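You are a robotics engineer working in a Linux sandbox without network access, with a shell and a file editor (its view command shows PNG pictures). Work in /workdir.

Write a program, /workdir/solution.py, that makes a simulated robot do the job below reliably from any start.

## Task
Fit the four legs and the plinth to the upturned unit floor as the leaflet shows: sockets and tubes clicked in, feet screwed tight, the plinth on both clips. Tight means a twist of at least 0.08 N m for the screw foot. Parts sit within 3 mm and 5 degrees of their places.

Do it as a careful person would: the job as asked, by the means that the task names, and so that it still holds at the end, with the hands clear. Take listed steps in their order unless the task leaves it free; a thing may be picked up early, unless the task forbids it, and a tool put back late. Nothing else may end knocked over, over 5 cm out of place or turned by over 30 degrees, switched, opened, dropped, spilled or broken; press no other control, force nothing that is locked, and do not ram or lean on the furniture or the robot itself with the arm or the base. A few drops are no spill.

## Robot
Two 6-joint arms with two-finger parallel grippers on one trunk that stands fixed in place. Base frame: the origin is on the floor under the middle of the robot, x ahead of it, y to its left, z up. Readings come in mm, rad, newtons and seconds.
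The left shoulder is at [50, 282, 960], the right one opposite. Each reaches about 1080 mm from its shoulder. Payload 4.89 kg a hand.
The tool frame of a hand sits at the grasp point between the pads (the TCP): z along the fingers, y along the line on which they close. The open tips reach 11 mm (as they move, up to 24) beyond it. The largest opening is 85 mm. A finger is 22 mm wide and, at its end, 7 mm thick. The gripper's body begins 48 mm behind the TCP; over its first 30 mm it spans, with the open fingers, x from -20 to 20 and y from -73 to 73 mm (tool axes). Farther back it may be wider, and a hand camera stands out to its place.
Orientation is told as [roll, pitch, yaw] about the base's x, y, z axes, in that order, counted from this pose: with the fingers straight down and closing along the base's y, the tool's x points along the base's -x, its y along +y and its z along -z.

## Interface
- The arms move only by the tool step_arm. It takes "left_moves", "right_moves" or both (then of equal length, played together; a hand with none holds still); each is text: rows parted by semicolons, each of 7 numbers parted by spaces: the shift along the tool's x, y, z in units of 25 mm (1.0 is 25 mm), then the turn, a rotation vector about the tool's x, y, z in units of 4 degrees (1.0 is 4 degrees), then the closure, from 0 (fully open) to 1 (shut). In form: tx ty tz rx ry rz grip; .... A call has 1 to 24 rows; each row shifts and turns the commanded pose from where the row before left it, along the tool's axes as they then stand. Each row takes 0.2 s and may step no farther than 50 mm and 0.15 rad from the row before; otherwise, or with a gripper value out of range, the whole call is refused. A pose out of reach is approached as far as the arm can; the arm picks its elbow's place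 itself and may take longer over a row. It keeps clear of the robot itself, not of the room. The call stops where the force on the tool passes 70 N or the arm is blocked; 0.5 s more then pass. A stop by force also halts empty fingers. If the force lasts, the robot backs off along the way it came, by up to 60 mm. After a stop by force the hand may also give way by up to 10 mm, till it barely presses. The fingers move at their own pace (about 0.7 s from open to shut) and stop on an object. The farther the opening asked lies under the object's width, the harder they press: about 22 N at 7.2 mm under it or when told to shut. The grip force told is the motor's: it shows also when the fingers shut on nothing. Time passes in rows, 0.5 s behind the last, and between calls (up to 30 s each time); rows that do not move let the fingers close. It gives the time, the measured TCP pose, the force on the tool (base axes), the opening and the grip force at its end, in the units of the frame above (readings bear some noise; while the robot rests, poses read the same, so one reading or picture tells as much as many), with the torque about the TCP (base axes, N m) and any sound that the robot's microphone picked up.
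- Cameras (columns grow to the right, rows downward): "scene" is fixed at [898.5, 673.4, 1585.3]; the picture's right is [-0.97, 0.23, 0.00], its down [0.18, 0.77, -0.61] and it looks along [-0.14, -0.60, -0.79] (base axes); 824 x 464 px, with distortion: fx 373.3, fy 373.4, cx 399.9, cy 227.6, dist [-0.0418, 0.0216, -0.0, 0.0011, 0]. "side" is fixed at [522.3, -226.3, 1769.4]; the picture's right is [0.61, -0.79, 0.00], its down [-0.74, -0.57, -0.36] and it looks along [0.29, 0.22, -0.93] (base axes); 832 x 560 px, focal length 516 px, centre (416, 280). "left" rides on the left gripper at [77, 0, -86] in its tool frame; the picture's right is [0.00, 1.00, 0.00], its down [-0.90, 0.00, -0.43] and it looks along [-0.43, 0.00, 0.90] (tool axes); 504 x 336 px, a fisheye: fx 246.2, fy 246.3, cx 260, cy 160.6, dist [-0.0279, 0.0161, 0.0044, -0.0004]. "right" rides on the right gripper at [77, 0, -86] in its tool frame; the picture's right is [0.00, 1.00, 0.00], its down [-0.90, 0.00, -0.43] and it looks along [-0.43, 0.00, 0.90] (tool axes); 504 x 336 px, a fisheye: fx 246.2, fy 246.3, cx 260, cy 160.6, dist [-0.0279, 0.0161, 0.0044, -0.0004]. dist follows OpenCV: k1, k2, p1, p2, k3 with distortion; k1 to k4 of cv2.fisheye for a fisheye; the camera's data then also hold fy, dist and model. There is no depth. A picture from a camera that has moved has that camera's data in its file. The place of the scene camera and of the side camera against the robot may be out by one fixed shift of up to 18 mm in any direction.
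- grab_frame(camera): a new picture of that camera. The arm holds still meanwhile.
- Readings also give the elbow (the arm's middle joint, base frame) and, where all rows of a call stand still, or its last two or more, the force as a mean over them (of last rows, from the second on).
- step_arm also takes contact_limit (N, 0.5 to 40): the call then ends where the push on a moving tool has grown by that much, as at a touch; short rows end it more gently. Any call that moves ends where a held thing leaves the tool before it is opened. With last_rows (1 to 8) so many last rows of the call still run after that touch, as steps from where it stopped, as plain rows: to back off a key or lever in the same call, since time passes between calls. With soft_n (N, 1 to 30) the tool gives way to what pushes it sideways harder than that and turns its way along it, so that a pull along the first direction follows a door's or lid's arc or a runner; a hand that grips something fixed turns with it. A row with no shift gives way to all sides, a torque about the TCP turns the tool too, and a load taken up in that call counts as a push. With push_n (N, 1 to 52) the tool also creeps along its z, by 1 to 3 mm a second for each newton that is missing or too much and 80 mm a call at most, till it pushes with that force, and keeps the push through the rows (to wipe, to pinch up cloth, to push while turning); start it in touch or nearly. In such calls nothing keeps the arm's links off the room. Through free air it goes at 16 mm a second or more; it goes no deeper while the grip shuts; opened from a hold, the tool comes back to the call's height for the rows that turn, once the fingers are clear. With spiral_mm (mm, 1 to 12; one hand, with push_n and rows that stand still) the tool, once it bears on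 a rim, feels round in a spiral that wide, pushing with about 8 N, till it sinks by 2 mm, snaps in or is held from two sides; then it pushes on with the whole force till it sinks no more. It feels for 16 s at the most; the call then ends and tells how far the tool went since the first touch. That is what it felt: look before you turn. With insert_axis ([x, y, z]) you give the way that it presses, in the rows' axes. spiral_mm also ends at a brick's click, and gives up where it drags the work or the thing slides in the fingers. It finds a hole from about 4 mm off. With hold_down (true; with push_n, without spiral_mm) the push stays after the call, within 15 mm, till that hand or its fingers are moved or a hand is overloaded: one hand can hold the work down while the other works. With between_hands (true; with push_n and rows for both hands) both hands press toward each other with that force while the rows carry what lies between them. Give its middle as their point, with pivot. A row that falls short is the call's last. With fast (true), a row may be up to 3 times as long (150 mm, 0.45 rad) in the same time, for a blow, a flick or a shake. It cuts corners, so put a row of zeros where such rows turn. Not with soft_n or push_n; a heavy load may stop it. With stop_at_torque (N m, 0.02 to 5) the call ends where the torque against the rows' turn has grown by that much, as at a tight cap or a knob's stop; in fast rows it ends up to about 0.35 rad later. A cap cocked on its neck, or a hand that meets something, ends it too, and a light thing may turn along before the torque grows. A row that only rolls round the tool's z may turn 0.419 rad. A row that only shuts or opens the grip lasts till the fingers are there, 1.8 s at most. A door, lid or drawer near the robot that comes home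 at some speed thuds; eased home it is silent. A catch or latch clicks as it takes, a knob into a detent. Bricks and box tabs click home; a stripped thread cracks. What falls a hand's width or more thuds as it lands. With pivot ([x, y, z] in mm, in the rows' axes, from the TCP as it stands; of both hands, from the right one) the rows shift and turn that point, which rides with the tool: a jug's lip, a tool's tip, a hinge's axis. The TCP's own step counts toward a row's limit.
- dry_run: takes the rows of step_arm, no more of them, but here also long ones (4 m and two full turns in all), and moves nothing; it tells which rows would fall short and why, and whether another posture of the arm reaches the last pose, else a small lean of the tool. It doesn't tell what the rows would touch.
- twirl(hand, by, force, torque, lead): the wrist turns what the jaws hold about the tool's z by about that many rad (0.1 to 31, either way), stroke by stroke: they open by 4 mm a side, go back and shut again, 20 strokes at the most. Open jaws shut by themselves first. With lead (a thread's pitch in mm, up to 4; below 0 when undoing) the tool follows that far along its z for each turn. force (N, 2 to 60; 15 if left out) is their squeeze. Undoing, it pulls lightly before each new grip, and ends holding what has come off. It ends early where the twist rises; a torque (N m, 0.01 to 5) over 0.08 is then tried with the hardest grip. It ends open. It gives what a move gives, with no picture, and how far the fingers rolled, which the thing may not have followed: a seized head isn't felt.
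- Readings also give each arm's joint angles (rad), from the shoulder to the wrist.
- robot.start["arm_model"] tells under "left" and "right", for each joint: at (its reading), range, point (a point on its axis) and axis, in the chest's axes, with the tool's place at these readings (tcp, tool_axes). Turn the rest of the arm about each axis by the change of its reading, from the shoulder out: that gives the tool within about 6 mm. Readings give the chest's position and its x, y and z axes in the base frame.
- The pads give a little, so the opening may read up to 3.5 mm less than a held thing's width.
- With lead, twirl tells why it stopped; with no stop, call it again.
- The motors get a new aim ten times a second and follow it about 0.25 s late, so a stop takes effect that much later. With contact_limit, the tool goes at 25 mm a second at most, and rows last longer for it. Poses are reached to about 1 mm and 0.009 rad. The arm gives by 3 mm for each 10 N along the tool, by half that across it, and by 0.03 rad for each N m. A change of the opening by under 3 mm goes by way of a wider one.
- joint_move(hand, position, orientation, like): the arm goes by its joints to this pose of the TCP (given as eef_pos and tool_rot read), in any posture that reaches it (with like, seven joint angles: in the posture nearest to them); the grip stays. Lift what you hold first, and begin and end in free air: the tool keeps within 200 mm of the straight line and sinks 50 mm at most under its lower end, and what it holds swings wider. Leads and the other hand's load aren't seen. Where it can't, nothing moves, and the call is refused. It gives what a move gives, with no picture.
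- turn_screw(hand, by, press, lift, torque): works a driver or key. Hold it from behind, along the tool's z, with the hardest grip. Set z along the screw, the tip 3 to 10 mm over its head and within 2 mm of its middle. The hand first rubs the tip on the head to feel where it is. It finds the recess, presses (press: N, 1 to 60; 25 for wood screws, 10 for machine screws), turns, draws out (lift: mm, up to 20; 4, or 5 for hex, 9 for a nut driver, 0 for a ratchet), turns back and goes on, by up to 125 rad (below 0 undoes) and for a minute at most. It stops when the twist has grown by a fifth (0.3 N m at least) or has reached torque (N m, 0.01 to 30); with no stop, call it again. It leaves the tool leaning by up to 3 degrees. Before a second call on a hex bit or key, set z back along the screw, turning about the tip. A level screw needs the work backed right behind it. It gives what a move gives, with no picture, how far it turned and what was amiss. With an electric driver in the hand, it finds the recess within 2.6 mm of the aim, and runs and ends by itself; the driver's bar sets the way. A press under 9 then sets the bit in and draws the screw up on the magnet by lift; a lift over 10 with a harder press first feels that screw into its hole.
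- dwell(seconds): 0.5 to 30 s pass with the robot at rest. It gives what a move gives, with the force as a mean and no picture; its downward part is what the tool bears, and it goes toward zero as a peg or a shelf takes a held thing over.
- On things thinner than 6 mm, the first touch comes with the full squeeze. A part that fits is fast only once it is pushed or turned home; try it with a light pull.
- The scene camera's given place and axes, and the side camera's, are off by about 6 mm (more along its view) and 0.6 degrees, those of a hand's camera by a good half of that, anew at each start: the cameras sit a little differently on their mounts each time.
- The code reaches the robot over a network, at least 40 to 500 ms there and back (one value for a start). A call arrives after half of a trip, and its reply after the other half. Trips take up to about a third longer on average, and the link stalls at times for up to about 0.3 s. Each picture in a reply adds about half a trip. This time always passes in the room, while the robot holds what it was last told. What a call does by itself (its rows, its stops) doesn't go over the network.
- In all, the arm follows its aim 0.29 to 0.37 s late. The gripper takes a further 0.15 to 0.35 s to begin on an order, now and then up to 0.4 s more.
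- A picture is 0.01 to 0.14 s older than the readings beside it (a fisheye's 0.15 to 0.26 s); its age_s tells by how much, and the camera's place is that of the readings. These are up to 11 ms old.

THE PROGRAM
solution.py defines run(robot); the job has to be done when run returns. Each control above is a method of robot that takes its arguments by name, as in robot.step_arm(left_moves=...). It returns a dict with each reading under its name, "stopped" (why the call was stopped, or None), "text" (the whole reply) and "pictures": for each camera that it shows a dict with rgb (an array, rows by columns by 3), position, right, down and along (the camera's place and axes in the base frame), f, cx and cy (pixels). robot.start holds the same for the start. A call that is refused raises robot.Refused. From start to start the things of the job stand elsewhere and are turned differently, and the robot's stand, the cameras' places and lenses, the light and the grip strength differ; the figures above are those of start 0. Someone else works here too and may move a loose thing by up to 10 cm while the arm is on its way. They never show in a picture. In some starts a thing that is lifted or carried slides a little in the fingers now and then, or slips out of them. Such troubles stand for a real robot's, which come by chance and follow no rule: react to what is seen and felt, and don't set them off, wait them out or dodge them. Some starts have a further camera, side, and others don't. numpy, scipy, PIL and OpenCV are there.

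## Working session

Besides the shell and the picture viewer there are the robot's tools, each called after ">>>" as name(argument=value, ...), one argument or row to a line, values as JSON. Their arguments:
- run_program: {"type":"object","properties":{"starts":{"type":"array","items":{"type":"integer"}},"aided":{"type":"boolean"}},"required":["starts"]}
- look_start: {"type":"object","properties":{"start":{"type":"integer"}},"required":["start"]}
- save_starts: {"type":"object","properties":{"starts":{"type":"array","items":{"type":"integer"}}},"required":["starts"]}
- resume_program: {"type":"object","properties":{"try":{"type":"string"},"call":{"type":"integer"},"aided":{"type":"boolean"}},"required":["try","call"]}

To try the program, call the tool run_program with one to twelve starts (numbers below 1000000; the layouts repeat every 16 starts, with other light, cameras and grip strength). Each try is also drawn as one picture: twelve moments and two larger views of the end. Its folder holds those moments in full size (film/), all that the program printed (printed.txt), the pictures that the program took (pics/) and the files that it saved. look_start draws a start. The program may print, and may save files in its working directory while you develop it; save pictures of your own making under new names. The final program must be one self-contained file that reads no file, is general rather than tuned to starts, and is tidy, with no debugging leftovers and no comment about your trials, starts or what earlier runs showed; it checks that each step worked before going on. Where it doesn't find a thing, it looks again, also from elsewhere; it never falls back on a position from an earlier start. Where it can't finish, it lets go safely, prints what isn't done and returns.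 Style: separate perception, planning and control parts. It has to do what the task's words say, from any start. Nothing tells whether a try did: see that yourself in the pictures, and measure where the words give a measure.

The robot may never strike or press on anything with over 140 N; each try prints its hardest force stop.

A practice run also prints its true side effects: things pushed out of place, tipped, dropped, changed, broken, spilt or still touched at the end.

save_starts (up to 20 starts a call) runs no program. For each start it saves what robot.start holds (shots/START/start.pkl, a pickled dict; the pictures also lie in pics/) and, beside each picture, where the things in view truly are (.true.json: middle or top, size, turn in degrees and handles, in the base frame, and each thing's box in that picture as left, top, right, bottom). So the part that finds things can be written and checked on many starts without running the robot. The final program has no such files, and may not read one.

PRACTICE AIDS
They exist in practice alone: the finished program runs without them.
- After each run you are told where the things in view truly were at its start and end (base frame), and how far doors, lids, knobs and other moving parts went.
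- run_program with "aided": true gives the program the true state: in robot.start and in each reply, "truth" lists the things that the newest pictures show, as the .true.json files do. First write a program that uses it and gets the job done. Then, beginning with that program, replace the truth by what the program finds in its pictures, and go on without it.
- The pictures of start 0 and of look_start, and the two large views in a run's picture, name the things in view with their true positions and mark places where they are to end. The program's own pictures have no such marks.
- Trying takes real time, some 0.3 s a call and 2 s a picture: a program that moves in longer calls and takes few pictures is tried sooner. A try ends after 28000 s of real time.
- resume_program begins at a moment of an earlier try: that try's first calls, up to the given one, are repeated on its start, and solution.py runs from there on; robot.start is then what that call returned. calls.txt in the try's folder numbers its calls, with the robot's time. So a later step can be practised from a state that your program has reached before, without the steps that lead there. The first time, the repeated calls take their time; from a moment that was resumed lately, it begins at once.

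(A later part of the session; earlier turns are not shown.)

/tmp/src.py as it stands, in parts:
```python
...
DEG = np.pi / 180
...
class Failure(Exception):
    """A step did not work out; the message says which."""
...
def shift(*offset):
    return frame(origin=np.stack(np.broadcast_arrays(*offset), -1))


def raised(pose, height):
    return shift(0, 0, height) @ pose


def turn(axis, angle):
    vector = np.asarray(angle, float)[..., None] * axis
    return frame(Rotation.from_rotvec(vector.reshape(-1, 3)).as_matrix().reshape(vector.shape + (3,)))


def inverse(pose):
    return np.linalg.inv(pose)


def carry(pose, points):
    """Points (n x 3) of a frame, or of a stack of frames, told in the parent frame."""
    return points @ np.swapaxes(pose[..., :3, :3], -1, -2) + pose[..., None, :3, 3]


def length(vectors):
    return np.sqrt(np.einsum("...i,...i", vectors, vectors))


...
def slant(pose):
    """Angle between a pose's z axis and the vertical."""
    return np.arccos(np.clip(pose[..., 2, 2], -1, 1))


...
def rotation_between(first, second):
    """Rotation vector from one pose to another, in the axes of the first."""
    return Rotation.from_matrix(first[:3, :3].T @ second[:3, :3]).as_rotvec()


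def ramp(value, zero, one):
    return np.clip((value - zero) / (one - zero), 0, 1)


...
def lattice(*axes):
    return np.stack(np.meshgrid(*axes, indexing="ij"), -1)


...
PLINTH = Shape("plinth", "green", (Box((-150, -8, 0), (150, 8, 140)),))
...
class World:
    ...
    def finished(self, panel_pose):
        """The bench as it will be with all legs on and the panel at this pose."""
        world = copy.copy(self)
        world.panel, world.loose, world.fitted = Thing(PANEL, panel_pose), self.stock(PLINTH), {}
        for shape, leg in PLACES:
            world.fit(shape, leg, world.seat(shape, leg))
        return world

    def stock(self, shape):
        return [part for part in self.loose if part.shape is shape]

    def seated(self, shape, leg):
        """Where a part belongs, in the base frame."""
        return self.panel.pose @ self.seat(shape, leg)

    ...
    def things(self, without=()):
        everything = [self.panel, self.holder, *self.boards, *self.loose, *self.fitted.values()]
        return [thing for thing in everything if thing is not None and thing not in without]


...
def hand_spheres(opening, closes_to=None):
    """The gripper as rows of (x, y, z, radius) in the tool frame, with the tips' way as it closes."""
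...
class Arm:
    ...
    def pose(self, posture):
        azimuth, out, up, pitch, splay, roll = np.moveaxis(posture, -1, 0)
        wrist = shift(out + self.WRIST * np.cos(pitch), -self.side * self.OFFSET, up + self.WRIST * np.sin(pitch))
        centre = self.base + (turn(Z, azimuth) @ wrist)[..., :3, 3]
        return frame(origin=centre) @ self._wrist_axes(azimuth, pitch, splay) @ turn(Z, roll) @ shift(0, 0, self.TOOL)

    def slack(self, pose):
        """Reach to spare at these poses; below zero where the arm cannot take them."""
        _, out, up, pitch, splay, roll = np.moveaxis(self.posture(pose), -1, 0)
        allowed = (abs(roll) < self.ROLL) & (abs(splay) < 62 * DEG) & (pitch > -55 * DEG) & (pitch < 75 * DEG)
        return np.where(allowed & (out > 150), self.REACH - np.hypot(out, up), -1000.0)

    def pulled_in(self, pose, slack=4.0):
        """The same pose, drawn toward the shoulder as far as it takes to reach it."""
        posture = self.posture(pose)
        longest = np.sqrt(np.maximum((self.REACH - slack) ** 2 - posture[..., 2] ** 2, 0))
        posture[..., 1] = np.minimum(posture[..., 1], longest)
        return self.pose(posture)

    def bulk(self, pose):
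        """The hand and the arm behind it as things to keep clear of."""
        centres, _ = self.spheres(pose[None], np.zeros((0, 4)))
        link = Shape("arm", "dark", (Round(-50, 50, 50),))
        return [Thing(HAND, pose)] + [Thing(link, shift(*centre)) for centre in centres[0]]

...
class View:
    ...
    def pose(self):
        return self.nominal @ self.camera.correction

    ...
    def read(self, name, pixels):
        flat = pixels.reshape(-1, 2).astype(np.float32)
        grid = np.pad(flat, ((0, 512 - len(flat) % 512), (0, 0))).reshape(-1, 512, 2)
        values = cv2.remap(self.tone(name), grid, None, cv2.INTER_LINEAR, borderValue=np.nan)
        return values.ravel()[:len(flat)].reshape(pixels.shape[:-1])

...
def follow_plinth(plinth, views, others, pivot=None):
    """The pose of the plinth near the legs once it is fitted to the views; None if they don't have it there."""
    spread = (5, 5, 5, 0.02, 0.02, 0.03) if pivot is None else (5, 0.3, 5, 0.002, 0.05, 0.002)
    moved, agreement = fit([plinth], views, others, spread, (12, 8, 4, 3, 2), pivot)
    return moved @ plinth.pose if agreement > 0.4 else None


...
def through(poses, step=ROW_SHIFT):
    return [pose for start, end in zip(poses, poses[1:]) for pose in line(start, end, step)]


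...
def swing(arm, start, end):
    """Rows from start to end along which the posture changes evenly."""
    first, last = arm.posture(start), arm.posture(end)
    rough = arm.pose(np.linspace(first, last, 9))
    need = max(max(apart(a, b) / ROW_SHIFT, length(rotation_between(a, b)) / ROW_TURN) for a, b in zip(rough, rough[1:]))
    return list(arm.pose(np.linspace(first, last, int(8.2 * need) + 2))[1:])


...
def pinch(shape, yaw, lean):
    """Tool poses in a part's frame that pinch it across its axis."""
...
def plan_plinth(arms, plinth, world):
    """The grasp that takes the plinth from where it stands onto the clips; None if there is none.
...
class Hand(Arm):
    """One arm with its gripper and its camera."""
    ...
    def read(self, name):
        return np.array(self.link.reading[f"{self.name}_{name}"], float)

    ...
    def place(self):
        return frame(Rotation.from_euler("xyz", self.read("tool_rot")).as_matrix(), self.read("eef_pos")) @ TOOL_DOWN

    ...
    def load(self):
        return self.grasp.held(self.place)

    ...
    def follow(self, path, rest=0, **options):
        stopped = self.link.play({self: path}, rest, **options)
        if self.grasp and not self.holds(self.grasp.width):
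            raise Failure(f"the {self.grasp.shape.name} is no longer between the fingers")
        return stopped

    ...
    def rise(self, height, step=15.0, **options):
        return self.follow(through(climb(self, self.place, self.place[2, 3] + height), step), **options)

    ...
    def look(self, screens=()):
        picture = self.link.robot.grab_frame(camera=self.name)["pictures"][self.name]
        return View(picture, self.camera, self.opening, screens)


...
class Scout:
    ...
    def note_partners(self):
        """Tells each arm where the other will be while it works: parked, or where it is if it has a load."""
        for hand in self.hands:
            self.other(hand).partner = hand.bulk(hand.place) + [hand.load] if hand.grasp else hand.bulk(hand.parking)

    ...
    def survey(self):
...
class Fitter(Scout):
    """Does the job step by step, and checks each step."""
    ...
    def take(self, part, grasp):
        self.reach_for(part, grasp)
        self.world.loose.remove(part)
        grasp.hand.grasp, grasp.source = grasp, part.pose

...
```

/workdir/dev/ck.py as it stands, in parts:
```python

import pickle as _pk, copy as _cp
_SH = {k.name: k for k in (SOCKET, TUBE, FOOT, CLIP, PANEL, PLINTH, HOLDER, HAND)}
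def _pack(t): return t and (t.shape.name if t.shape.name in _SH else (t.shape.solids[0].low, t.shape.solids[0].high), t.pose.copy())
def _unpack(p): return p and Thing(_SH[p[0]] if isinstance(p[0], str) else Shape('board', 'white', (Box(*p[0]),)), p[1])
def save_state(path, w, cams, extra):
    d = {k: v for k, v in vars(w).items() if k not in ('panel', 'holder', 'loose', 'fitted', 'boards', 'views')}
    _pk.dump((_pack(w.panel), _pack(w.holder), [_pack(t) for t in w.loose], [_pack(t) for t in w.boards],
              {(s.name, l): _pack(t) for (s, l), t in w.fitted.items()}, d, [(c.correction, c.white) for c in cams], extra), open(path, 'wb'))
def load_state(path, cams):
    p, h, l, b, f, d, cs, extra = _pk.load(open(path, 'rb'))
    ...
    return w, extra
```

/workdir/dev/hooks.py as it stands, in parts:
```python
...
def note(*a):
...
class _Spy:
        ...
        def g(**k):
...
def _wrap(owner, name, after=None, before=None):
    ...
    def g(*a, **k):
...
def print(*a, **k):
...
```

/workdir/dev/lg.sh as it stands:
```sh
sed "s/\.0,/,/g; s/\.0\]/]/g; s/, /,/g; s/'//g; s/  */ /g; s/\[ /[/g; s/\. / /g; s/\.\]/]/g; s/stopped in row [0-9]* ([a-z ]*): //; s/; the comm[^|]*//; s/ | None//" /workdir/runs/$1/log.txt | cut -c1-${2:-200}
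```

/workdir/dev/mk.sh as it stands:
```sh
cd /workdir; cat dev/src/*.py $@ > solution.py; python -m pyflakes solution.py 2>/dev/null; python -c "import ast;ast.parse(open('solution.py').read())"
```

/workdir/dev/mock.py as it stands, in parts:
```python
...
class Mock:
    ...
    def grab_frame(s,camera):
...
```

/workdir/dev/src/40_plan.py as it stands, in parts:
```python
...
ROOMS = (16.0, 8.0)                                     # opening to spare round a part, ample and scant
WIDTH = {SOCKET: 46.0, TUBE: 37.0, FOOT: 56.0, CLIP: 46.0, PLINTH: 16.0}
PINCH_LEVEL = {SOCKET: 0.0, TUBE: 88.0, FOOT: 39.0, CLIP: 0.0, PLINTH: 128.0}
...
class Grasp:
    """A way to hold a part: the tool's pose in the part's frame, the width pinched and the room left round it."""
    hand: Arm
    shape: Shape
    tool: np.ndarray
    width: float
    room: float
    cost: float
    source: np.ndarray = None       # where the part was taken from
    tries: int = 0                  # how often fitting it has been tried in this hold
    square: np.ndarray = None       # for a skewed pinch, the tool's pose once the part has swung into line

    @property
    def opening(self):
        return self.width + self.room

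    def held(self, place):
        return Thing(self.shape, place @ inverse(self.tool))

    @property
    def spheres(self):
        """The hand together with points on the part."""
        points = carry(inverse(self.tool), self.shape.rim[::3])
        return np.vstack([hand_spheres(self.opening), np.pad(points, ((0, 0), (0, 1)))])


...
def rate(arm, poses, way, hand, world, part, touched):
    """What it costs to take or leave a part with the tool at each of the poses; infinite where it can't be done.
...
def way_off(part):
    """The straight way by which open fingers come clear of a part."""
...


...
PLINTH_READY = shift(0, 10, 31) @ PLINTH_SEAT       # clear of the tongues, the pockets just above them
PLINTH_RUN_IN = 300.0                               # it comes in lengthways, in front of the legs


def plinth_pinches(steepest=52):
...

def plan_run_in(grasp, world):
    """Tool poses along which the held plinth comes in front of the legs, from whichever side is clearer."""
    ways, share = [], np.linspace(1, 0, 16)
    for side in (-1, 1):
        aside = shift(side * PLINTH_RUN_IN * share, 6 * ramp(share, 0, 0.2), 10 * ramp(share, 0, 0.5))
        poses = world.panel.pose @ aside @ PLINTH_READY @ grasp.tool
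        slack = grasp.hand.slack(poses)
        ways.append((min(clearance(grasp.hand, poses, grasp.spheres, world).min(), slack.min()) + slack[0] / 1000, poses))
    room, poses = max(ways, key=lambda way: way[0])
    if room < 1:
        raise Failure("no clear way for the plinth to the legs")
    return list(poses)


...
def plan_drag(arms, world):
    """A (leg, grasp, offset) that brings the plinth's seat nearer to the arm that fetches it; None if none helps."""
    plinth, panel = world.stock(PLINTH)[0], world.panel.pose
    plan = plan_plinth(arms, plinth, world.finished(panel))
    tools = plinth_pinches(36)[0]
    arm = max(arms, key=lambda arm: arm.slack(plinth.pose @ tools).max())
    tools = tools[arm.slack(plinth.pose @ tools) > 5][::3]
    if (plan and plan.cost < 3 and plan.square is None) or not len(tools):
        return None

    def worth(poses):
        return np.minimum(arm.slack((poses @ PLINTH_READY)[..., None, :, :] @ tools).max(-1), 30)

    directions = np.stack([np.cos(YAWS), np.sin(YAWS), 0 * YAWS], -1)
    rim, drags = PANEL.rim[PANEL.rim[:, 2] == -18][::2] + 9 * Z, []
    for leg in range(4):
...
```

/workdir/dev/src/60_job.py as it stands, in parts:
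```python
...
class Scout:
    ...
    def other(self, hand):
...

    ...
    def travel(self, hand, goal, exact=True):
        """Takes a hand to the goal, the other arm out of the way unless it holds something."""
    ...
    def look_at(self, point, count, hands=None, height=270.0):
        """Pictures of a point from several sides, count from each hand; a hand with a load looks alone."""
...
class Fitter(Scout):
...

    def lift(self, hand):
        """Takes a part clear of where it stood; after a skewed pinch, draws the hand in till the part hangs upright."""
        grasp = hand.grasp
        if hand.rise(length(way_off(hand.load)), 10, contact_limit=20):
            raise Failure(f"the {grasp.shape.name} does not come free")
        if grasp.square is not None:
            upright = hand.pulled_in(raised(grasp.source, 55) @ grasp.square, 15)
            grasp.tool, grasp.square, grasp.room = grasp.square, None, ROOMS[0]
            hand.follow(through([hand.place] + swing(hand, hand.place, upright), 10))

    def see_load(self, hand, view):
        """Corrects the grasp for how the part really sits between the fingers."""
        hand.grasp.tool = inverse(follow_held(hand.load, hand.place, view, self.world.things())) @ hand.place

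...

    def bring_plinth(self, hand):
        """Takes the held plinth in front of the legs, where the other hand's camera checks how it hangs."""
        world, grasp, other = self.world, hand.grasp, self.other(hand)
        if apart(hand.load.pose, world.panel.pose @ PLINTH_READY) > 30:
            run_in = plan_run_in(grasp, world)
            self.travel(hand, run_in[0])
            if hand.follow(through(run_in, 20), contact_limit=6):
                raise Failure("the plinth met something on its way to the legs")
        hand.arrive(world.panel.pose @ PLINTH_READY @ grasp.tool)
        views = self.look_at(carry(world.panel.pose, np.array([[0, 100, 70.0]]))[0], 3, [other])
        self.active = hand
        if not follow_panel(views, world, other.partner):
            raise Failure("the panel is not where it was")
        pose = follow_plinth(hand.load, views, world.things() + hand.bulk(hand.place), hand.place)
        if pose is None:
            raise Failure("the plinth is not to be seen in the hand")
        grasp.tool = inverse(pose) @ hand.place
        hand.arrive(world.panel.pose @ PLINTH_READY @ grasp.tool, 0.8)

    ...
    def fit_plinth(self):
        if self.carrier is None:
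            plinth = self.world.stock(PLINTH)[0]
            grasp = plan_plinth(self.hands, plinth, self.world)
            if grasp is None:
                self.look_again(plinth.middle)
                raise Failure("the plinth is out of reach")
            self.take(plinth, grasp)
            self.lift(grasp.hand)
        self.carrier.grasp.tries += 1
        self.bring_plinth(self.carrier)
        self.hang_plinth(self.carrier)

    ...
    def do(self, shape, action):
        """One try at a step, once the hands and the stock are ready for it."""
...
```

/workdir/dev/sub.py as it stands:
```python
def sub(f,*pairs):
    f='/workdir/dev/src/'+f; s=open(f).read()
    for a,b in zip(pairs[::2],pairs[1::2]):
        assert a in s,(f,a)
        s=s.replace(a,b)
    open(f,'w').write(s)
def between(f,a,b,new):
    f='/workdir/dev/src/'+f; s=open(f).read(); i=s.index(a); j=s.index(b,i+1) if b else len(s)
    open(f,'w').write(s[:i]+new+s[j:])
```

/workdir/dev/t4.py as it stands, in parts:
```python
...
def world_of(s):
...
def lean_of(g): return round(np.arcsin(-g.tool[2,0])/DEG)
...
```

```bash
cd /workdir; cat runs/018_start9/log.txt | cut -c1-260; tail -14 runs/018_start9/calls.txt | cut -c1-200; ls runs/018_start9/pics | tail -8
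```

```text
[38 t75] survey panel [644. -74. 730.] err[-0.9 -1.  -1.2] T0/0 dyaw0.4 15 ['tube [ 217. -233.  781.] err[-0.7 -0.6 -0.7] T1/0']
[38 t75] [[ -0.96   0.    -0.28  23.02]
 [ -0.15   0.84   0.52  -5.74]
 [  0.23   0.54  -0.81 136.84]
 [  0.     0.     0.     1.  ]] [[ -0.96   0.    -0.28  23.02]
 [  0.     1.     0.     0.  ]
 [  0.28   0.    -0.96 138.54]
 [  0.     0.     0.     1.  ]] 35.60700526054097 10.158540383627724
[38 t75] PICK plinth [1055.  -91.  794.] T0 right lean -13 cost 8.6 open 51.60700526054097
[41 t94]   see True plinth [1051.  -91.  794.] err[ 0.  -0.6 -2.3] T0/0 dyaw-0.0
[45 t99]   see True plinth [1051.  -91.  794.] err[ 0.1 -0.8 -2.3] T0/0 dyaw0.0
[47 t103] taken [([1050.0, -90.0, 796.0], -90.0, 1)] [1046.  -113.4  861.7] 29.8 [-6.   0.7  2.6] [-0.01  0.83 -0.08] [[1046.39  -90.36  794.84]]
[50 t110]   ! stopped in row 13 (right hand): the held thing left the tool; the commanded pose is now th | None 
[50 t110] Traceback (most recent call last):
  File "solution.py", line 2388, in run
    f.lift(h); h.follow([],rest=3); T('lifted'); h.look()
    ~~~~~~^^^
  File "solution.py", line 1899, in lift
    hand.follow(through([hand.place] + swing(hand, hand.place, upright), 10))
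    ~~~~~~~~~~~^^^^^^^^^^^^^^^^^^^^^^^^^^^^^^^^^^^^^^^^^^^^^^^^^^^^^^^^^^^^^^
  File "solution.py", line 1636, in follow
    stopped = self.link.play({self: path}, rest, **options)
  File "solution.py", line 1595, in play
    raise Failure("the part slipped out of the fingers")
<run_path>.Failure: the part slipped out of the fingers

37 74.6 s step_arm
38 74.8 s grab_frame
39 92.2 s step_arm
40 93.6 s step_arm
41 93.9 s grab_frame
42 95.4 s step_arm
43 98.1 s step_arm
44 99.4 s step_arm
45 99.7 s grab_frame
46 102.6 s step_arm
47 102.9 s grab_frame
48 103.3 s grab_frame
49 106.2 s step_arm
50 109.5 s step_arm
052_right.json
052_right.png
057_right.json
057_right.png
059_scene.json
059_scene.png
060_right.json
060_right.png
```

View /workdir/runs/018_start9/film.png

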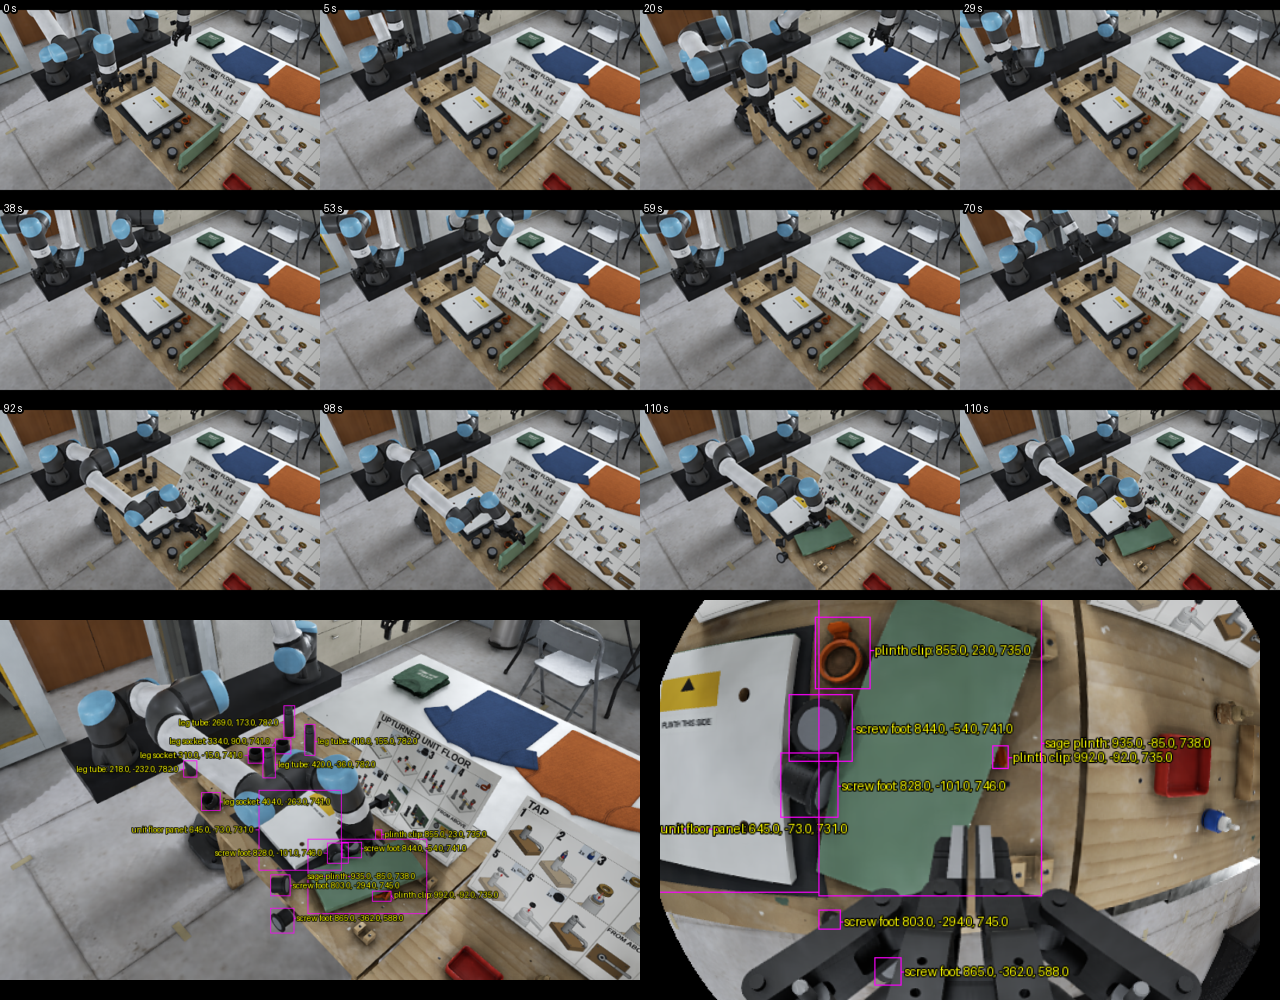

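```bash
cd /workdir; cat > dev/x4.py <<'EOF'

def run(robot):
  try:
    robot=_Spy(robot); f=Fitter(robot); f.survey(); f.note_partners(); w=f.world
    def T(tag):
        t=[t for t in robot.grab_frame(camera='scene')['truth'] if t['name'][-6:]=='plinth']; h=f.active
        note(tag,[(q['centre'],q['yaw'],q['tilt']) for q in t],h.place[:3,3].round(),h.opening,h.read('grip_force'),h.read('wrist_force'),h.read('moment'), h.grasp and carry(h.place@inverse(h.grasp.square),np.array([[0,-4,70.]])).round())
    p=w.stock(PLINTH)[0]; g=plan_plinth(f.hands,p,w); h=g.hand
    f.take(p,g); T('taken'); h.look()
    for k in range(6):
        h.rise(7.5,10,contact_limit=20); h.follow([],rest=3); T('rise')
    h.look()
    upright = h.pulled_in(raised(g.source, 55) @ g.square, 15)
    path=through([h.place] + swing(h, h.place, upright), 10)
    for k in range(0,len(path),3):
        h.follow(path[k:k+3],rest=2); T('in'); h.look()
  except Exception: note(_tb.format_exc())
EOF
bash dev/mk.sh dev/ck.py dev/hooks.py dev/x4.py
```

```text
(no output)
```

>>> run_program(
  starts=[9],
  aided=true,
)

```text
start 9: the program ran to its end; ended at 128 s after 74 calls; force stops 0; side effects: none; picture: runs/019_start9/film.png
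truly, at the start (base frame, mm): unit floor panel middle [645.0, -73.0, 731.0], turned -5.0 degrees; plinth clip middle [855.0, 23.0, 735.0], turned 3.0 degrees; plinth clip middle [992.0, -92.0, 735.0], turned -79.0 degrees; sage plinth middle [1051.0, -90.0, 796.0], turned -90.0 degrees; leg socket middle [310.0, -15.0, 741.0], turned 177.0 degrees; leg socket middle [404.0, -263.0, 741.0], turned 11.0 degrees; leg socket middle [334.0, 90.0, 741.0], turned 177.0 degrees; leg socket middle [429.0, 85.0, 741.0], turned 0.0 degrees; leg tube middle [420.0, -36.0, 782.0], turned -10.0 degrees; leg tube middle [269.0, 173.0, 782.0], turned 19.0 degrees; leg tube middle [218.0, -232.0, 782.0], turned 15.0 degrees; leg tube middle [410.0, 155.0, 782.0], turned 25.0 degrees; screw foot middle [870.0, -227.0, 741.0], turned 121.0 degrees; screw foot middle [970.0, -205.0, 741.0], turned -52.0 degrees; screw foot middle [854.0, -141.0, 741.0], turned -5.0 degrees; screw foot middle [867.0, -60.0, 741.0], turned -14.0 degrees
truly, at the end (base frame, mm): unit floor panel middle [645.0, -73.0, 731.0], turned -5.0 degrees; plinth clip middle [855.0, 23.0, 735.0], turned 3.0 degrees; plinth clip middle [992.0, -92.0, 735.0], turned -79.0 degrees; sage plinth middle [979.0, -88.0, 759.0], turned -94.0 degrees; leg socket middle [310.0, -15.0, 741.0], turned 177.0 degrees; leg socket middle [404.0, -263.0, 741.0], turned 11.0 degrees; leg socket middle [334.0, 90.0, 741.0], turned 177.0 degrees; leg socket middle [429.0, 85.0, 741.0], turned 0.0 degrees; leg tube middle [420.0, -36.0, 782.0], turned -10.0 degrees; leg tube middle [269.0, 173.0, 782.0], turned 19.0 degrees; leg tube middle [218.0, -232.0, 782.0], turned 15.0 degrees; leg tube middle [410.0, 155.0, 782.0],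 turned 25.0 degrees; screw foot middle [870.0, -227.0, 741.0], turned 121.0 degrees; screw foot middle [971.0, -204.0, 742.0], turned -52.0 degrees; screw foot middle [854.0, -141.0, 741.0], turned -5.0 degrees; screw foot middle [867.0, -60.0, 741.0], turned -14.0 degrees
```

```bash
cd /workdir; bash dev/lg.sh 019_start9 220 | tail -n +3
```

```text
[41 t91] see True plinth [1051 -91 795] err[-0.3 -0.8 -1.4] T0/0 dyaw0.0
[45 t97] see True plinth [1051 -91 794] err[-0.2 -0.6 -1.7] T0/0 dyaw0.0
[47 t100] taken [([1051,-90,796],-90,1)] [1046 -114 863] 29.3 34.2 [-6 -0.5 1.8] [0.04 0.85 -0.15] [[1078 -90 803]]
[51 t103] rise [([1050,-89,796],-90,2)] [1045 -114 864] 28.5 34.4 [-7.3 -0.8 -5.9] [0.09 1.04 -0.16] [[1076 -91 803]]
[54 t107] rise [([1050,-90,802],-90,2)] [1045 -113 870] 28.3 34.9 [-6.3 0.2 -6.6] [0.05 0.99 -0.1 ] [[1076 -90 810]]
[57 t110] rise [([1050,-90,808],-90,2)] [1045 -114 878] 27.3 34.7 [-7 -0.2 -6.7] [0 0.95 -0.03] [[1076 -90 818]]
[60 t113] rise [([1051,-90,812],-88,4)] [1044 -112 885] 25.8 35.1 [-3.9 3.2 -8 ] [-0.07 0.89 0.18] [[1076 -89 824]]
[63 t116] rise [([1053,-90,814],-88,5)] [1044 -111 893] 23.7 34.8 [-4.1 4.5 -8.9] [0.04 0.73 0.17] [[1076 -88 832]]
[66 t119] rise [([1055,-90,816],-87,4)] [1046 -112 902] 19.8 34.2 [-2 3.7 -6.1] [0.1 0.42 0.07] [[1078 -89 841]]
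[69 t122] in [([1043,-94,816],-89,10)] [1026 -117 904] 17.4 35.1 [-0.4 1.6 -5.5] [-0.04 0.2 0.04] [[1052 -93 841]]
[72 t125] in [([1028,-94,812],-91,19)] [1002 -117 902] 16.0 34.8 [3.7 1.2 -5.4] [0.08 -0.19 0.04] [[1021 -94 836]]
[74 t128] ! the held thing left the tool| None 
[74 t128] Traceback (most recent call last):
 File "solution.py",line 2394,in run
 h.follow(path[k:k+3],rest=2); T(in); h.look()
 ~~~~~~~~^^^^^^^^^^^^^^^^^^^^
 File "solution.py",line 1636,in follow
 stopped = self.link.play({self: path},rest,**options)
 File "solution.py",line 1595,in play
 raise Failure("the part slipped out of the fingers")
<run_path>.Failure: the part slipped out of the fingers
```

```bash
cd /workdir; cat > dev/x4.py <<'EOF'

_pp=plinth_pinches
def plinth_pinches(steepest=52):
    leans = np.arange(-steepest, steepest + 1, 4) * DEG
    offset, yaw, lean = lattice((0,), (0, np.pi), leans).reshape(-1, 3).T
    return shift(offset, 0, 0) @ pinch(PLINTH, yaw, lean), abs(offset) / 25 + (lean / 0.9) ** 2 + 0.4 * abs(lean)
def run(robot):
  try:
    robot=_Spy(robot); f=Fitter(robot); f.survey(); f.note_partners(); w=f.world
    def T(tag):
        t=[t for t in robot.grab_frame(camera='scene')['truth'] if t['name'][-6:]=='plinth']; h=f.active
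        note(tag,[(q['centre'],q['yaw'],q['tilt']) for q in t],h.place[:3,3].round(),h.opening,h.read('grip_force'),h.read('wrist_force'),h.read('moment'), h.grasp and carry(h.place@inverse(h.grasp.square),np.array([[0,-4,70.]])).round())
    p=w.stock(PLINTH)[0]; g=plan_plinth(f.hands,p,w); h=g.hand; note(length(rotation_between(g.tool,g.square))/DEG,np.arcsin(-g.square[2,0])/DEG)
    f.take(p,g); T('taken')
    h.rise(45,45); T('rise'); h.follow([],rest=3); T('rest')
    h.look()
    upright = h.pulled_in(raised(g.source, 85) @ g.square, 15)
    path=through([h.place] + swing(h, h.place, upright), 10)
    for k in range(0,len(path),6):
        h.follow(path[k:k+6],rest=2); T('in'); h.look()
    h.follow([],rest=24); T('rest')
  except Exception: note(_tb.format_exc())
EOF
bash dev/mk.sh dev/ck.py dev/hooks.py dev/x4.py
```

```text
(no output)
```

>>> run_program(
  starts=[9],
  aided=true,
)

```text
start 9: the program ran to its end; ended at 102 s after 48 calls; force stops 0; side effects: none; picture: runs/020_start9/film.png
truly, at the start (base frame, mm): unit floor panel middle [645.0, -73.0, 731.0], turned -5.0 degrees; plinth clip middle [855.0, 23.0, 735.0], turned 3.0 degrees; plinth clip middle [992.0, -92.0, 735.0], turned -79.0 degrees; sage plinth middle [1051.0, -90.0, 796.0], turned -90.0 degrees; leg socket middle [310.0, -15.0, 741.0], turned 177.0 degrees; leg socket middle [404.0, -263.0, 741.0], turned 11.0 degrees; leg socket middle [334.0, 90.0, 741.0], turned 177.0 degrees; leg socket middle [429.0, 85.0, 741.0], turned 0.0 degrees; leg tube middle [420.0, -36.0, 782.0], turned -10.0 degrees; leg tube middle [269.0, 173.0, 782.0], turned 19.0 degrees; leg tube middle [218.0, -232.0, 782.0], turned 15.0 degrees; leg tube middle [410.0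, 155.0, 782.0], turned 25.0 degrees; screw foot middle [870.0, -227.0, 741.0], turned 121.0 degrees; screw foot middle [970.0, -205.0, 741.0], turned -52.0 degrees; screw foot middle [854.0, -141.0, 741.0], turned -5.0 degrees; screw foot middle [867.0, -60.0, 741.0], turned -14.0 degrees
truly, at the end (base frame, mm): unit floor panel middle [645.0, -73.0, 731.0], turned -5.0 degrees; plinth clip middle [855.0, 23.0, 735.0], turned 3.0 degrees; plinth clip middle [992.0, -92.0, 735.0], turned -79.0 degrees; sage plinth middle [1049.0, -89.0, 796.0], turned -90.0 degrees; leg socket middle [310.0, -15.0, 741.0], turned 177.0 degrees; leg socket middle [404.0, -263.0, 741.0], turned 11.0 degrees; leg socket middle [334.0, 90.0, 741.0], turned 177.0 degrees; leg socket middle [429.0, 85.0, 741.0], turned 0.0 degrees; leg tube middle [420.0, -36.0, 782.0], turned -10.0 degrees; leg tube middle [269.0, 173.0, 782.0], turned 19.0 degrees; leg tube middle [218.0, -232.0, 782.0], turned 15.0 degrees; leg tube middle [410.0, 155.0, 782.0], turned 25.0 degrees; screw foot middle [870.0, -227.0, 741.0], turned 121.0 degrees; screw foot middle [970.0, -205.0, 741.0], turned -52.0 degrees; screw foot middle [854.0, -141.0, 741.0], turned -5.0 degrees; screw foot middle [867.0, -60.0, 741.0], turned -14.0 degrees
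```

```bash
cd /workdir; bash dev/lg.sh 020_start9 220 | tail -n +2
```

```text
[38 t74] 36.00000000000001 -16.0
[38 t74] PICK plinth [1055 -91 795] T0 right lean -13 cost 8.2 open 53.160269082529034
[41 t91] see True plinth [1051 -91 795] err[0 -1.2 -1.3] T0/0 dyaw0.2
[45 t97] see True plinth [1051 -91 795] err[-0 -1 -1.4] T0/0 dyaw0.1
[47 t100] taken [([1051,-90,796],-90,1)] [1046 -95 863] 30.2 34.9 [-5.8 0.3 2.4] [-0.02 0.82 -0.11] [[1081 -92 804]]
[48 t102] ! the held thing left the tool| None 
[48 t102] Traceback (most recent call last):
 File "solution.py",line 2393,in run
 h.rise(45,45); T(rise); h.follow([],rest=3); T(rest)
 ~~~~~~^^^^^^^
 File "solution.py",line 1658,in rise
 return self.follow(through(climb(self,self.place,self.place[2,3] + height),step),**options)
 ~~~~~~~~~~~^^^^^^^^^^^^^^^^^^^^^^^^^^^^^^^^^^^^^^^^^^^^^^^^^^^^^^^^^^^^^^^^^^^^^^^^^^^^^^
 File "solution.py",line 1636,in follow
 stopped = self.link.play({self: path},rest,**options)
 File "solution.py",line 1595,in play
 raise Failure("the part slipped out of the fingers")
<run_path>.Failure: the part slipped out of the fingers
```

```bash
cd /workdir; cat > /tmp/ed.py <<'EOF'
exec(open('/workdir/dev/sub.py').read())
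sub('40_plan.py',
"    square: np.ndarray = None       # for a skewed pinch, the tool's pose once the part has swung into line\n",
"    skew: float = 0.0               # how far the hand is out of square with a plinth's faces\n")
between('40_plan.py','def plinth_pinches(','def plan_run_in(','''def plinth_pinches(steepest=52, offsets=(-20, -10, 0, 10, 20)):
    """Tool poses in the plinth's frame that pinch its top edge, and what each costs."""
    leans = np.arange(-steepest, steepest + 1, 4) * DEG
    offset, yaw, lean = lattice(offsets, (0, np.pi), leans).reshape(-1, 3).T
    return shift(offset, 0, 0) @ pinch(PLINTH, yaw, lean), abs(offset) / 25 + (lean / 0.9) ** 2 + 0.4 * abs(lean)


def skewed(tool, angle):
    """A pinch of the plinth, turned about the line along which the top edge is pinched."""
    edge = shift(0, 0, PINCH_LEVEL[PLINTH])
    return edge @ turn(X, angle) @ inverse(edge) @ tool


def plan_plinth(arms, plinth, world):
    """The grasp that takes the plinth from where it stands onto the clips; None if there is none.

    Where it stands too far off to be pinched squarely, the pinch is skewed as little as will do.
    """
    width, seat = WIDTH[PLINTH], world.seated(PLINTH, None)
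    way = (world.panel.pose @ PLINTH_READY - seat)[:3, 3]
    for size in np.arange(0, 46, 3) * DEG:
        tools, effort = plinth_pinches(offsets=(0,)) if size else plinth_pinches()
        plans, room = [], ROOMS[0] + 36 * np.sin(size)
        for arm, skew in itertools.product(arms, {-size, size}):
            poses = plinth.pose @ skewed(tools, skew)
            cost = effort + np.where(arm.slack(poses) < 10 * bool(skew), np.inf, 0)
            cost += rate(arm, poses, way_off(plinth), hand_spheres(width + room, width), world, plinth, [plinth])
            cost += rate(arm, seat @ tools, way, hand_spheres(width + ROOMS[0], width), world, None, [plinth])
            plans.append(Grasp(arm, PLINTH, skewed(tools[cost.argmin()], skew), width, room, cost.min(), skew=skew))
        if np.isfinite(min(plan.cost for plan in plans)):
            return min(plans, key=lambda plan: plan.cost)
    return None


def plan_tip_out(grasp):
    """Tool poses that tip the plinth toward the arm, easing it up in its stand, till a skewed pinch is square."""
    share = np.linspace(0, 1, 20)[1:]
    plinth = grasp.source @ shift(0, 0, 16 * ramp(share, 0.15, 1)) @ turn(X, 0.58 * grasp.skew * share)
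    return list(plinth @ skewed(grasp.tool, -grasp.skew * share))


''')
sub('40_plan.py',"plan.square is None","not plan.skew")
between('60_job.py','    def lift(','    def see_load(','''    def lift(self, hand):
        if hand.rise(length(way_off(hand.load)), 10, contact_limit=20):
            raise Failure(f"the {hand.grasp.shape.name} does not come free")

''')
sub('60_job.py',"""    def bring_plinth(self, hand):""",'''    def tip_out(self, hand):
        """Takes a plinth in a skewed pinch out of its stand, and draws it in till it hangs upright."""
        grasp = hand.grasp
        path = plan_tip_out(grasp)
        grasp.tool, grasp.skew, grasp.room = skewed(grasp.tool, -grasp.skew), 0.0, ROOMS[0]
        if hand.follow(path, contact_limit=25):
            raise Failure("the plinth jams in its stand")
        self.lift(hand)
        upright = hand.pulled_in(raised(grasp.source, 65) @ grasp.tool, 15)
        hand.follow(through([hand.place] + swing(hand, hand.place, upright), 10))

    def bring_plinth(self, hand):''',
"""            self.take(plinth, grasp)
            self.lift(grasp.hand)
""","""            self.take(plinth, grasp)
            (self.tip_out if grasp.skew else self.lift)(grasp.hand)
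""")
EOF
python /tmp/ed.py; python dev/shadow.py
cat > /tmp/p.py <<'EOF'
exec(open('/workdir/dev/t4.py').read().split("if __name__")[0])
w,arms=world_of(9); w=w.finished(w.panel.pose); p=w.stock(PLINTH)[0]; t0=time.time()
g=plan_plinth(arms,p,w); g.source=p.pose; print(time.time()-t0,g.hand.name,g.cost,g.room,g.skew/DEG,g.hand.slack(p.pose@g.tool))
path=np.array(plan_tip_out(g)); print(g.hand.slack(path),path[[0,-1],:3,3],g.hand.slack(raised(path[-1],45)))
EOF
python /tmp/p.py
cat > dev/x4.py <<'EOF'

def run(robot):
  try:
    robot=_Spy(robot); f=Fitter(robot); f.survey(); f.note_partners(); w=f.world
    def T(tag):
        t=[t for t in robot.grab_frame(camera='scene')['truth'] if t['name'][-6:]=='plinth']; h=f.active
        note(tag,[(q['centre'],q['yaw'],q['tilt']) for q in t],h.place[:3,3].round(),h.opening,h.read('grip_force'),h.read('wrist_force'),h.read('moment'), h.grasp and carry(h.load.pose,np.array([[0,-4,70.]])).round(),round(slant(h.load.pose)/DEG))
    p=w.stock(PLINTH)[0]; g=plan_plinth(f.hands,p,w); h=g.hand
    f.take(p,g); T('taken')
    _wrap(Hand,'follow',lambda o,*a,**k: T(f'follow {o}'))
    f.tip_out(h); h.look()
    h.follow([],rest=24)
    f.travel(h,raised(p.pose,110)@shift(0,-200,0)@g.tool)
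    o=f.other(h); Hand.follow=_hf; views=f.look_at(h.load.middle,3,[o]); pose=follow_plinth(h.load,views,w.things()+h.bulk(h.place),h.place); note(inverse(h.load.pose)@pose)
  except Exception: note(_tb.format_exc())
_hf=Hand.follow
EOF
bash dev/mk.sh dev/ck.py dev/hooks.py dev/x4.py
```

```text
unused set() []
long lines [792, 905, 1848]
1.815248727798462 right 1.949364190332423 37.160269082529034 36.0 12.138434536257137
[12.6 12.9 13.2 13.5 13.6 13.7 13.8 13.8 13.7 13.6 13.5 13.3 13.  12.7 12.3 11.9 11.4 10.9 10.3] [[1046.6  -93.7  861.4]
 [1005.7  -93.6  870.2]] 4.128430028033563
```

>>> run_program(
  starts=[9],
  aided=true,
)

```text
start 9: the program ran to its end; ended at 107 s after 50 calls; force stops 0; side effects: ul plinth is still touched; picture: runs/021_start9/film.png
truly, at the start (base frame, mm): unit floor panel middle [645.0, -73.0, 731.0], turned -5.0 degrees; plinth clip middle [855.0, 23.0, 735.0], turned 3.0 degrees; plinth clip middle [992.0, -92.0, 735.0], turned -79.0 degrees; sage plinth middle [1051.0, -90.0, 796.0], turned -90.0 degrees; leg socket middle [310.0, -15.0, 741.0], turned 177.0 degrees; leg socket middle [404.0, -263.0, 741.0], turned 11.0 degrees; leg socket middle [334.0, 90.0, 741.0], turned 177.0 degrees; leg socket middle [429.0, 85.0, 741.0], turned 0.0 degrees; leg tube middle [420.0, -36.0, 782.0], turned -10.0 degrees; leg tube middle [269.0, 173.0, 782.0], turned 19.0 degrees; leg tube middle [218.0, -232.0, 782.0], turned 15.0 degrees; leg tube middle [410.0, 155.0, 782.0], turned 25.0 degrees; screw foot middle [870.0, -227.0, 741.0], turned 121.0 degrees; screw foot middle [970.0, -205.0, 741.0], turned -52.0 degrees; screw foot middle [854.0, -141.0, 741.0], turned -5.0 degrees; screw foot middle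 [867.0, -60.0, 741.0], turned -14.0 degrees
truly, at the end (base frame, mm): unit floor panel middle [645.0, -73.0, 731.0], turned -5.0 degrees; plinth clip middle [855.0, 23.0, 735.0], turned 3.0 degrees; plinth clip middle [992.0, -92.0, 735.0], turned -79.0 degrees; sage plinth middle [1045.0, -90.0, 796.0], turned -90.0 degrees; leg socket middle [310.0, -15.0, 741.0], turned 177.0 degrees; leg socket middle [404.0, -263.0, 741.0], turned 11.0 degrees; leg socket middle [334.0, 90.0, 741.0], turned 177.0 degrees; leg socket middle [429.0, 85.0, 741.0], turned 0.0 degrees; leg tube middle [420.0, -36.0, 782.0], turned -10.0 degrees; leg tube middle [269.0, 173.0, 782.0], turned 19.0 degrees; leg tube middle [218.0, -232.0, 782.0], turned 15.0 degrees; leg tube middle [410.0, 155.0, 782.0], turned 25.0 degrees; screw foot middle [870.0, -227.0, 741.0], turned 121.0 degrees; screw foot middle [970.0, -205.0, 741.0], turned -52.0 degrees; screw foot middle [854.0, -141.0, 741.0], turned -5.0 degrees; screw foot middle [867.0, -60.0, 741.0], turned -14.0 degrees
```

```bash
cd /workdir; bash dev/lg.sh $(ls runs | tail -1) 220 | tail -n +2
```

```text
[38 t74] PICK plinth [1056 -91 794] T0 right lean -13 cost 2.0 open 53.160269082529034
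[41 t93] see True plinth [1051 -91 794] err[-0.2 -0.5 -1.6] T0/0 dyaw-0.1
[46 t100] see True plinth [1051 -91 794] err[0 -0.7 -1.7] T0/0 dyaw0.1
[48 t103] taken [([1051,-90,796],-90,1)] [1046 -94 862] 30.6 34.9 [-6.3 -1.2 2.2] [-0.06 0.89 -0.23] [[1046 -91 795]] 2
[49 t106] ! the force on the tool changed by as much as was asked; the 
[50 t106] follow True [([1045,-90,796],-90,6)] [1035 -94 866] 24.8 35.2 [13.6 3.2 1.8] [-0.09 0.68 -0.09] [[1065 -91 804]] 29
[50 t106] Traceback (most recent call last):
 File "solution.py",line 2405,in run
 f.tip_out(h); h.look()
 ~~~~~~~~~^^^
 File "solution.py",line 2117,in tip_out
 raise Failure("the plinth jams in its stand")
<run_path>.Failure: the plinth jams in its stand
```

```bash
cd /workdir; cat > /tmp/ed.py <<'EOF'
exec(open('/workdir/dev/sub.py').read())
sub('40_plan.py',"""    plinth = grasp.source @ shift(0, 0, 16 * ramp(share, 0.15, 1)) @ turn(X, 0.58 * grasp.skew * share)
""","""    rise = np.interp(share, (0.15, 0.35, 0.6, 1), (0, 12, 17, 19))
    plinth = grasp.source @ shift(0, 0, rise) @ turn(X, 0.6 * grasp.skew * share)
""","np.linspace(0, 1, 20)[1:]","np.linspace(0, 1, 21)[1:]")
sub('60_job.py',"hand.follow(path, contact_limit=25)","hand.follow(path, contact_limit=35)")
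EOF
python /tmp/ed.py; bash dev/mk.sh dev/ck.py dev/hooks.py dev/x4.py
```

```text
(no output)
```

>>> run_program(
  starts=[9],
  aided=true,
)

```text
start 9: the program ran to its end; ended at 108 s after 49 calls; force stops 0; side effects: ul plinth is still touched; picture: runs/022_start9/film.png
truly, at the start (base frame, mm): unit floor panel middle [645.0, -73.0, 731.0], turned -5.0 degrees; plinth clip middle [855.0, 23.0, 735.0], turned 3.0 degrees; plinth clip middle [992.0, -92.0, 735.0], turned -79.0 degrees; sage plinth middle [1051.0, -90.0, 796.0], turned -90.0 degrees; leg socket middle [310.0, -15.0, 741.0], turned 177.0 degrees; leg socket middle [404.0, -263.0, 741.0], turned 11.0 degrees; leg socket middle [334.0, 90.0, 741.0], turned 177.0 degrees; leg socket middle [429.0, 85.0, 741.0], turned 0.0 degrees; leg tube middle [420.0, -36.0, 782.0], turned -10.0 degrees; leg tube middle [269.0, 173.0, 782.0], turned 19.0 degrees; leg tube middle [218.0, -232.0, 782.0], turned 15.0 degrees; leg tube middle [410.0, 155.0, 782.0], turned 25.0 degrees; screw foot middle [870.0, -227.0, 741.0], turned 121.0 degrees; screw foot middle [970.0, -205.0, 741.0], turned -52.0 degrees; screw foot middle [854.0, -141.0, 741.0], turned -5.0 degrees; screw foot middle [867.0, -60.0, 741.0], turned -14.0 degrees
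truly, at the end (base frame, mm): unit floor panel middle [645.0, -73.0, 731.0], turned -5.0 degrees; plinth clip middle [855.0, 23.0, 735.0], turned 3.0 degrees; plinth clip middle [992.0, -92.0, 735.0], turned -79.0 degrees; sage plinth middle [1045.0, -90.0, 796.0], turned -90.0 degrees; leg socket middle [310.0, -15.0, 741.0], turned 177.0 degrees; leg socket middle [404.0, -263.0, 741.0], turned 11.0 degrees; leg socket middle [334.0, 90.0, 741.0], turned 177.0 degrees; leg socket middle [429.0, 85.0, 741.0], turned 0.0 degrees; leg tube middle [420.0, -36.0, 782.0], turned -10.0 degrees; leg tube middle [269.0, 173.0, 782.0], turned 19.0 degrees; leg tube middle [218.0, -232.0, 782.0], turned 15.0 degrees; leg tube middle [410.0, 155.0, 782.0], turned 25.0 degrees; screw foot middle [870.0, -227.0, 741.0], turned 121.0 degrees; screw foot middle [970.0, -205.0, 741.0], turned -52.0 degrees; screw foot middle [854.0, -141.0, 741.0], turned -5.0 degrees; screw foot middle [867.0, -60.0, 741.0], turned -14.0 degrees
```

```bash
cd /workdir; bash dev/lg.sh $(ls runs | tail -1) 220 | tail -n +5
```

```text
[47 t103] taken [([1051,-90,796],-90,1)] [1046 -93 863] 30.1 35.3 [-6.1 -0.4 2.9] [0.01 0.86 -0.14] [[1046 -90 796]] 2
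[48 t108] ! the force on the tool changed by as much as was asked; the 
[49 t108] follow True [([1045,-90,796],-90,6)] [1033 -95 876] 20.8 34.5 [14.5 1.3 2.1] [0.08 0.31 -0.18] [[1062 -92 813]] 28
[49 t108] Traceback (most recent call last):
 File "solution.py",line 2406,in run
 f.tip_out(h); h.look()
 ~~~~~~~~~^^^
 File "solution.py",line 2118,in tip_out
 raise Failure("the plinth jams in its stand")
<run_path>.Failure: the plinth jams in its stand
```

```bash
cd /workdir; cat > /tmp/ed.py <<'EOF'
exec(open('/workdir/dev/sub.py').read())
between('40_plan.py','def plan_tip_out(','def plan_run_in(','''def plan_tip_out(grasp):
    """Tool poses that ease the plinth up in its stand and tip it toward the arm, till a skewed pinch is square.

    A skewed pinch bears little, so it is at all times as square as the arm's reach lets it be.
    """
    path, tools = [grasp.source @ grasp.tool], skewed(grasp.tool, grasp.skew * np.linspace(-1, 0, 61))
    for tilt, rise in TIP_OUT:
        poses = grasp.source @ shift(0, 0, rise) @ turn(X, np.sign(grasp.skew) * tilt * DEG) @ tools
        path.append(poses[np.argmax(grasp.hand.slack(poses) > 3)])
    return through(path, 2.5)


''')
sub('40_plan.py',"PLINTH_RUN_IN = 300.0                               # it comes in lengthways, in front of the legs\n",
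"""PLINTH_RUN_IN = 300.0                               # it comes in lengthways, in front of the legs
TIP_OUT = ((3.2, 0), (3.5, 8), (5.5, 16), (10, 19), (15, 20), (20, 21))     # (degrees, mm up) that its stand allows
""","cost = effort + np.where(arm.slack(poses) < 10 * bool(skew), np.inf, 0)\n            cost += rate(","cost = effort + rate(",
"plinth_pinches(offsets=(0,)) if size else plinth_pinches()","plinth_pinches(36, (0,)) if size else plinth_pinches()")
sub('40_plan.py',"""            poses = plinth.pose @ skewed(tools, skew)
            cost = effort + rate(arm, poses, way_off(plinth), hand_spheres(width + room, width), world, plinth, [plinth])
""","""            poses, hand = plinth.pose @ skewed(tools, skew), hand_spheres(width + room, width)
            cost = effort + rate(arm, poses, way_off(plinth), hand, world, plinth, [plinth])
""")
EOF
python /tmp/ed.py; python dev/shadow.py; cat > /tmp/p.py <<'EOF'
exec(open('/workdir/dev/t4.py').read().split("if __name__")[0])
w,arms=world_of(9); w=w.finished(w.panel.pose); p=w.stock(PLINTH)[0]; t0=time.time()
g=plan_plinth(arms,p,w); g.source=p.pose; print(time.time()-t0,g.hand.name,g.cost,g.room,g.skew/DEG,g.hand.slack(p.pose@g.tool),lean_of(g))
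path=np.array(plan_tip_out(g)); print(g.hand.slack(path),np.arcsin(path[:,2,1])/DEG,path[[0,-1],:3,3],g.hand.slack(raised(path[-1],45)))
for lean in (-12,-16,-20,-24,-28,-32,-36):
    t=pinch(PLINTH,0,lean*DEG); print(lean,[round(float(g.hand.slack(p.pose@turn(X,3.3*DEG)@skewed(t,a*DEG)))) for a in (22,24,26,28,30)])
EOF
python /tmp/p.py; bash dev/mk.sh dev/ck.py dev/hooks.py dev/x4.py
```

```text
unused set() []
long lines [792, 905, 1853]
1.601609230041504 right 1.9036830627210273 37.160269082529034 36.0 9.582586061997972 -10
[8.  6.2 4.2 4.  3.8 3.6 3.4 3.6 3.8 4.  4.1 4.  3.8 3.5 3.2 3.5 3.8 4.  4.2 4.5 4.6 4.8 4.9 5.  5.1] [34.5 32.9 31.4 31.3 31.2 31.2 31.1 30.8 30.6 30.3 30.1 29.3 28.4 27.6 26.8 26.2 25.7 25.1 24.6 24.  23.4 22.9 22.3 21.8 21.2] [[1046.7  -92.9  861.6]
 [1007.5  -92.9  876.1]] -1.5668713305263964
-12 [-14, -8, -2, 4, 10]
-16 [-11, -5, 1, 7, 12]
-20 [-8, -2, 4, 9, 14]
-24 [-7, -1, 5, 10, 15]
-28 [-6, 0, 5, 10, 15]
-32 [-5, 0, 5, 10, 14]
-36 [-6, -1, 4, 8, 12]
```

```bash
cd /workdir; cat > /tmp/ed.py <<'EOF'
exec(open('/workdir/dev/sub.py').read())
sub('40_plan.py',"""            cost = effort + rate(arm, poses, way_off(plinth), hand, world, plinth, [plinth])
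""","""            cost = -arm.slack(poses) / 3 if skew else effort.copy()
            cost += rate(arm, poses, way_off(plinth), hand, world, plinth, [plinth])
""")
EOF
python /tmp/ed.py; python /tmp/p.py | head -3; bash dev/mk.sh dev/ck.py dev/hooks.py dev/x4.py
```

```text
1.6482820510864258 right -2.9543649087557493 37.160269082529034 36.0 14.317926004336982 -19
[11.2  7.7  3.9  3.7  3.5  3.4  3.2  3.5  3.7  3.9  4.2  4.1  4.1  4.   3.8  3.8  3.8  3.8  3.7  3.6  5.1  6.6  8.   9.5 10.9] [33.7 31.3 29.  28.9 28.8 28.8 28.7 28.4 28.2 27.9 27.7 26.9 26.  25.2 24.4 23.7 23.  22.4 21.7 21.  20.8 20.6 20.4 20.2 20. ] [[1047.2  -95.1  861.1]
 [1007.9  -95.1  875.5]] 4.89068492822139
```

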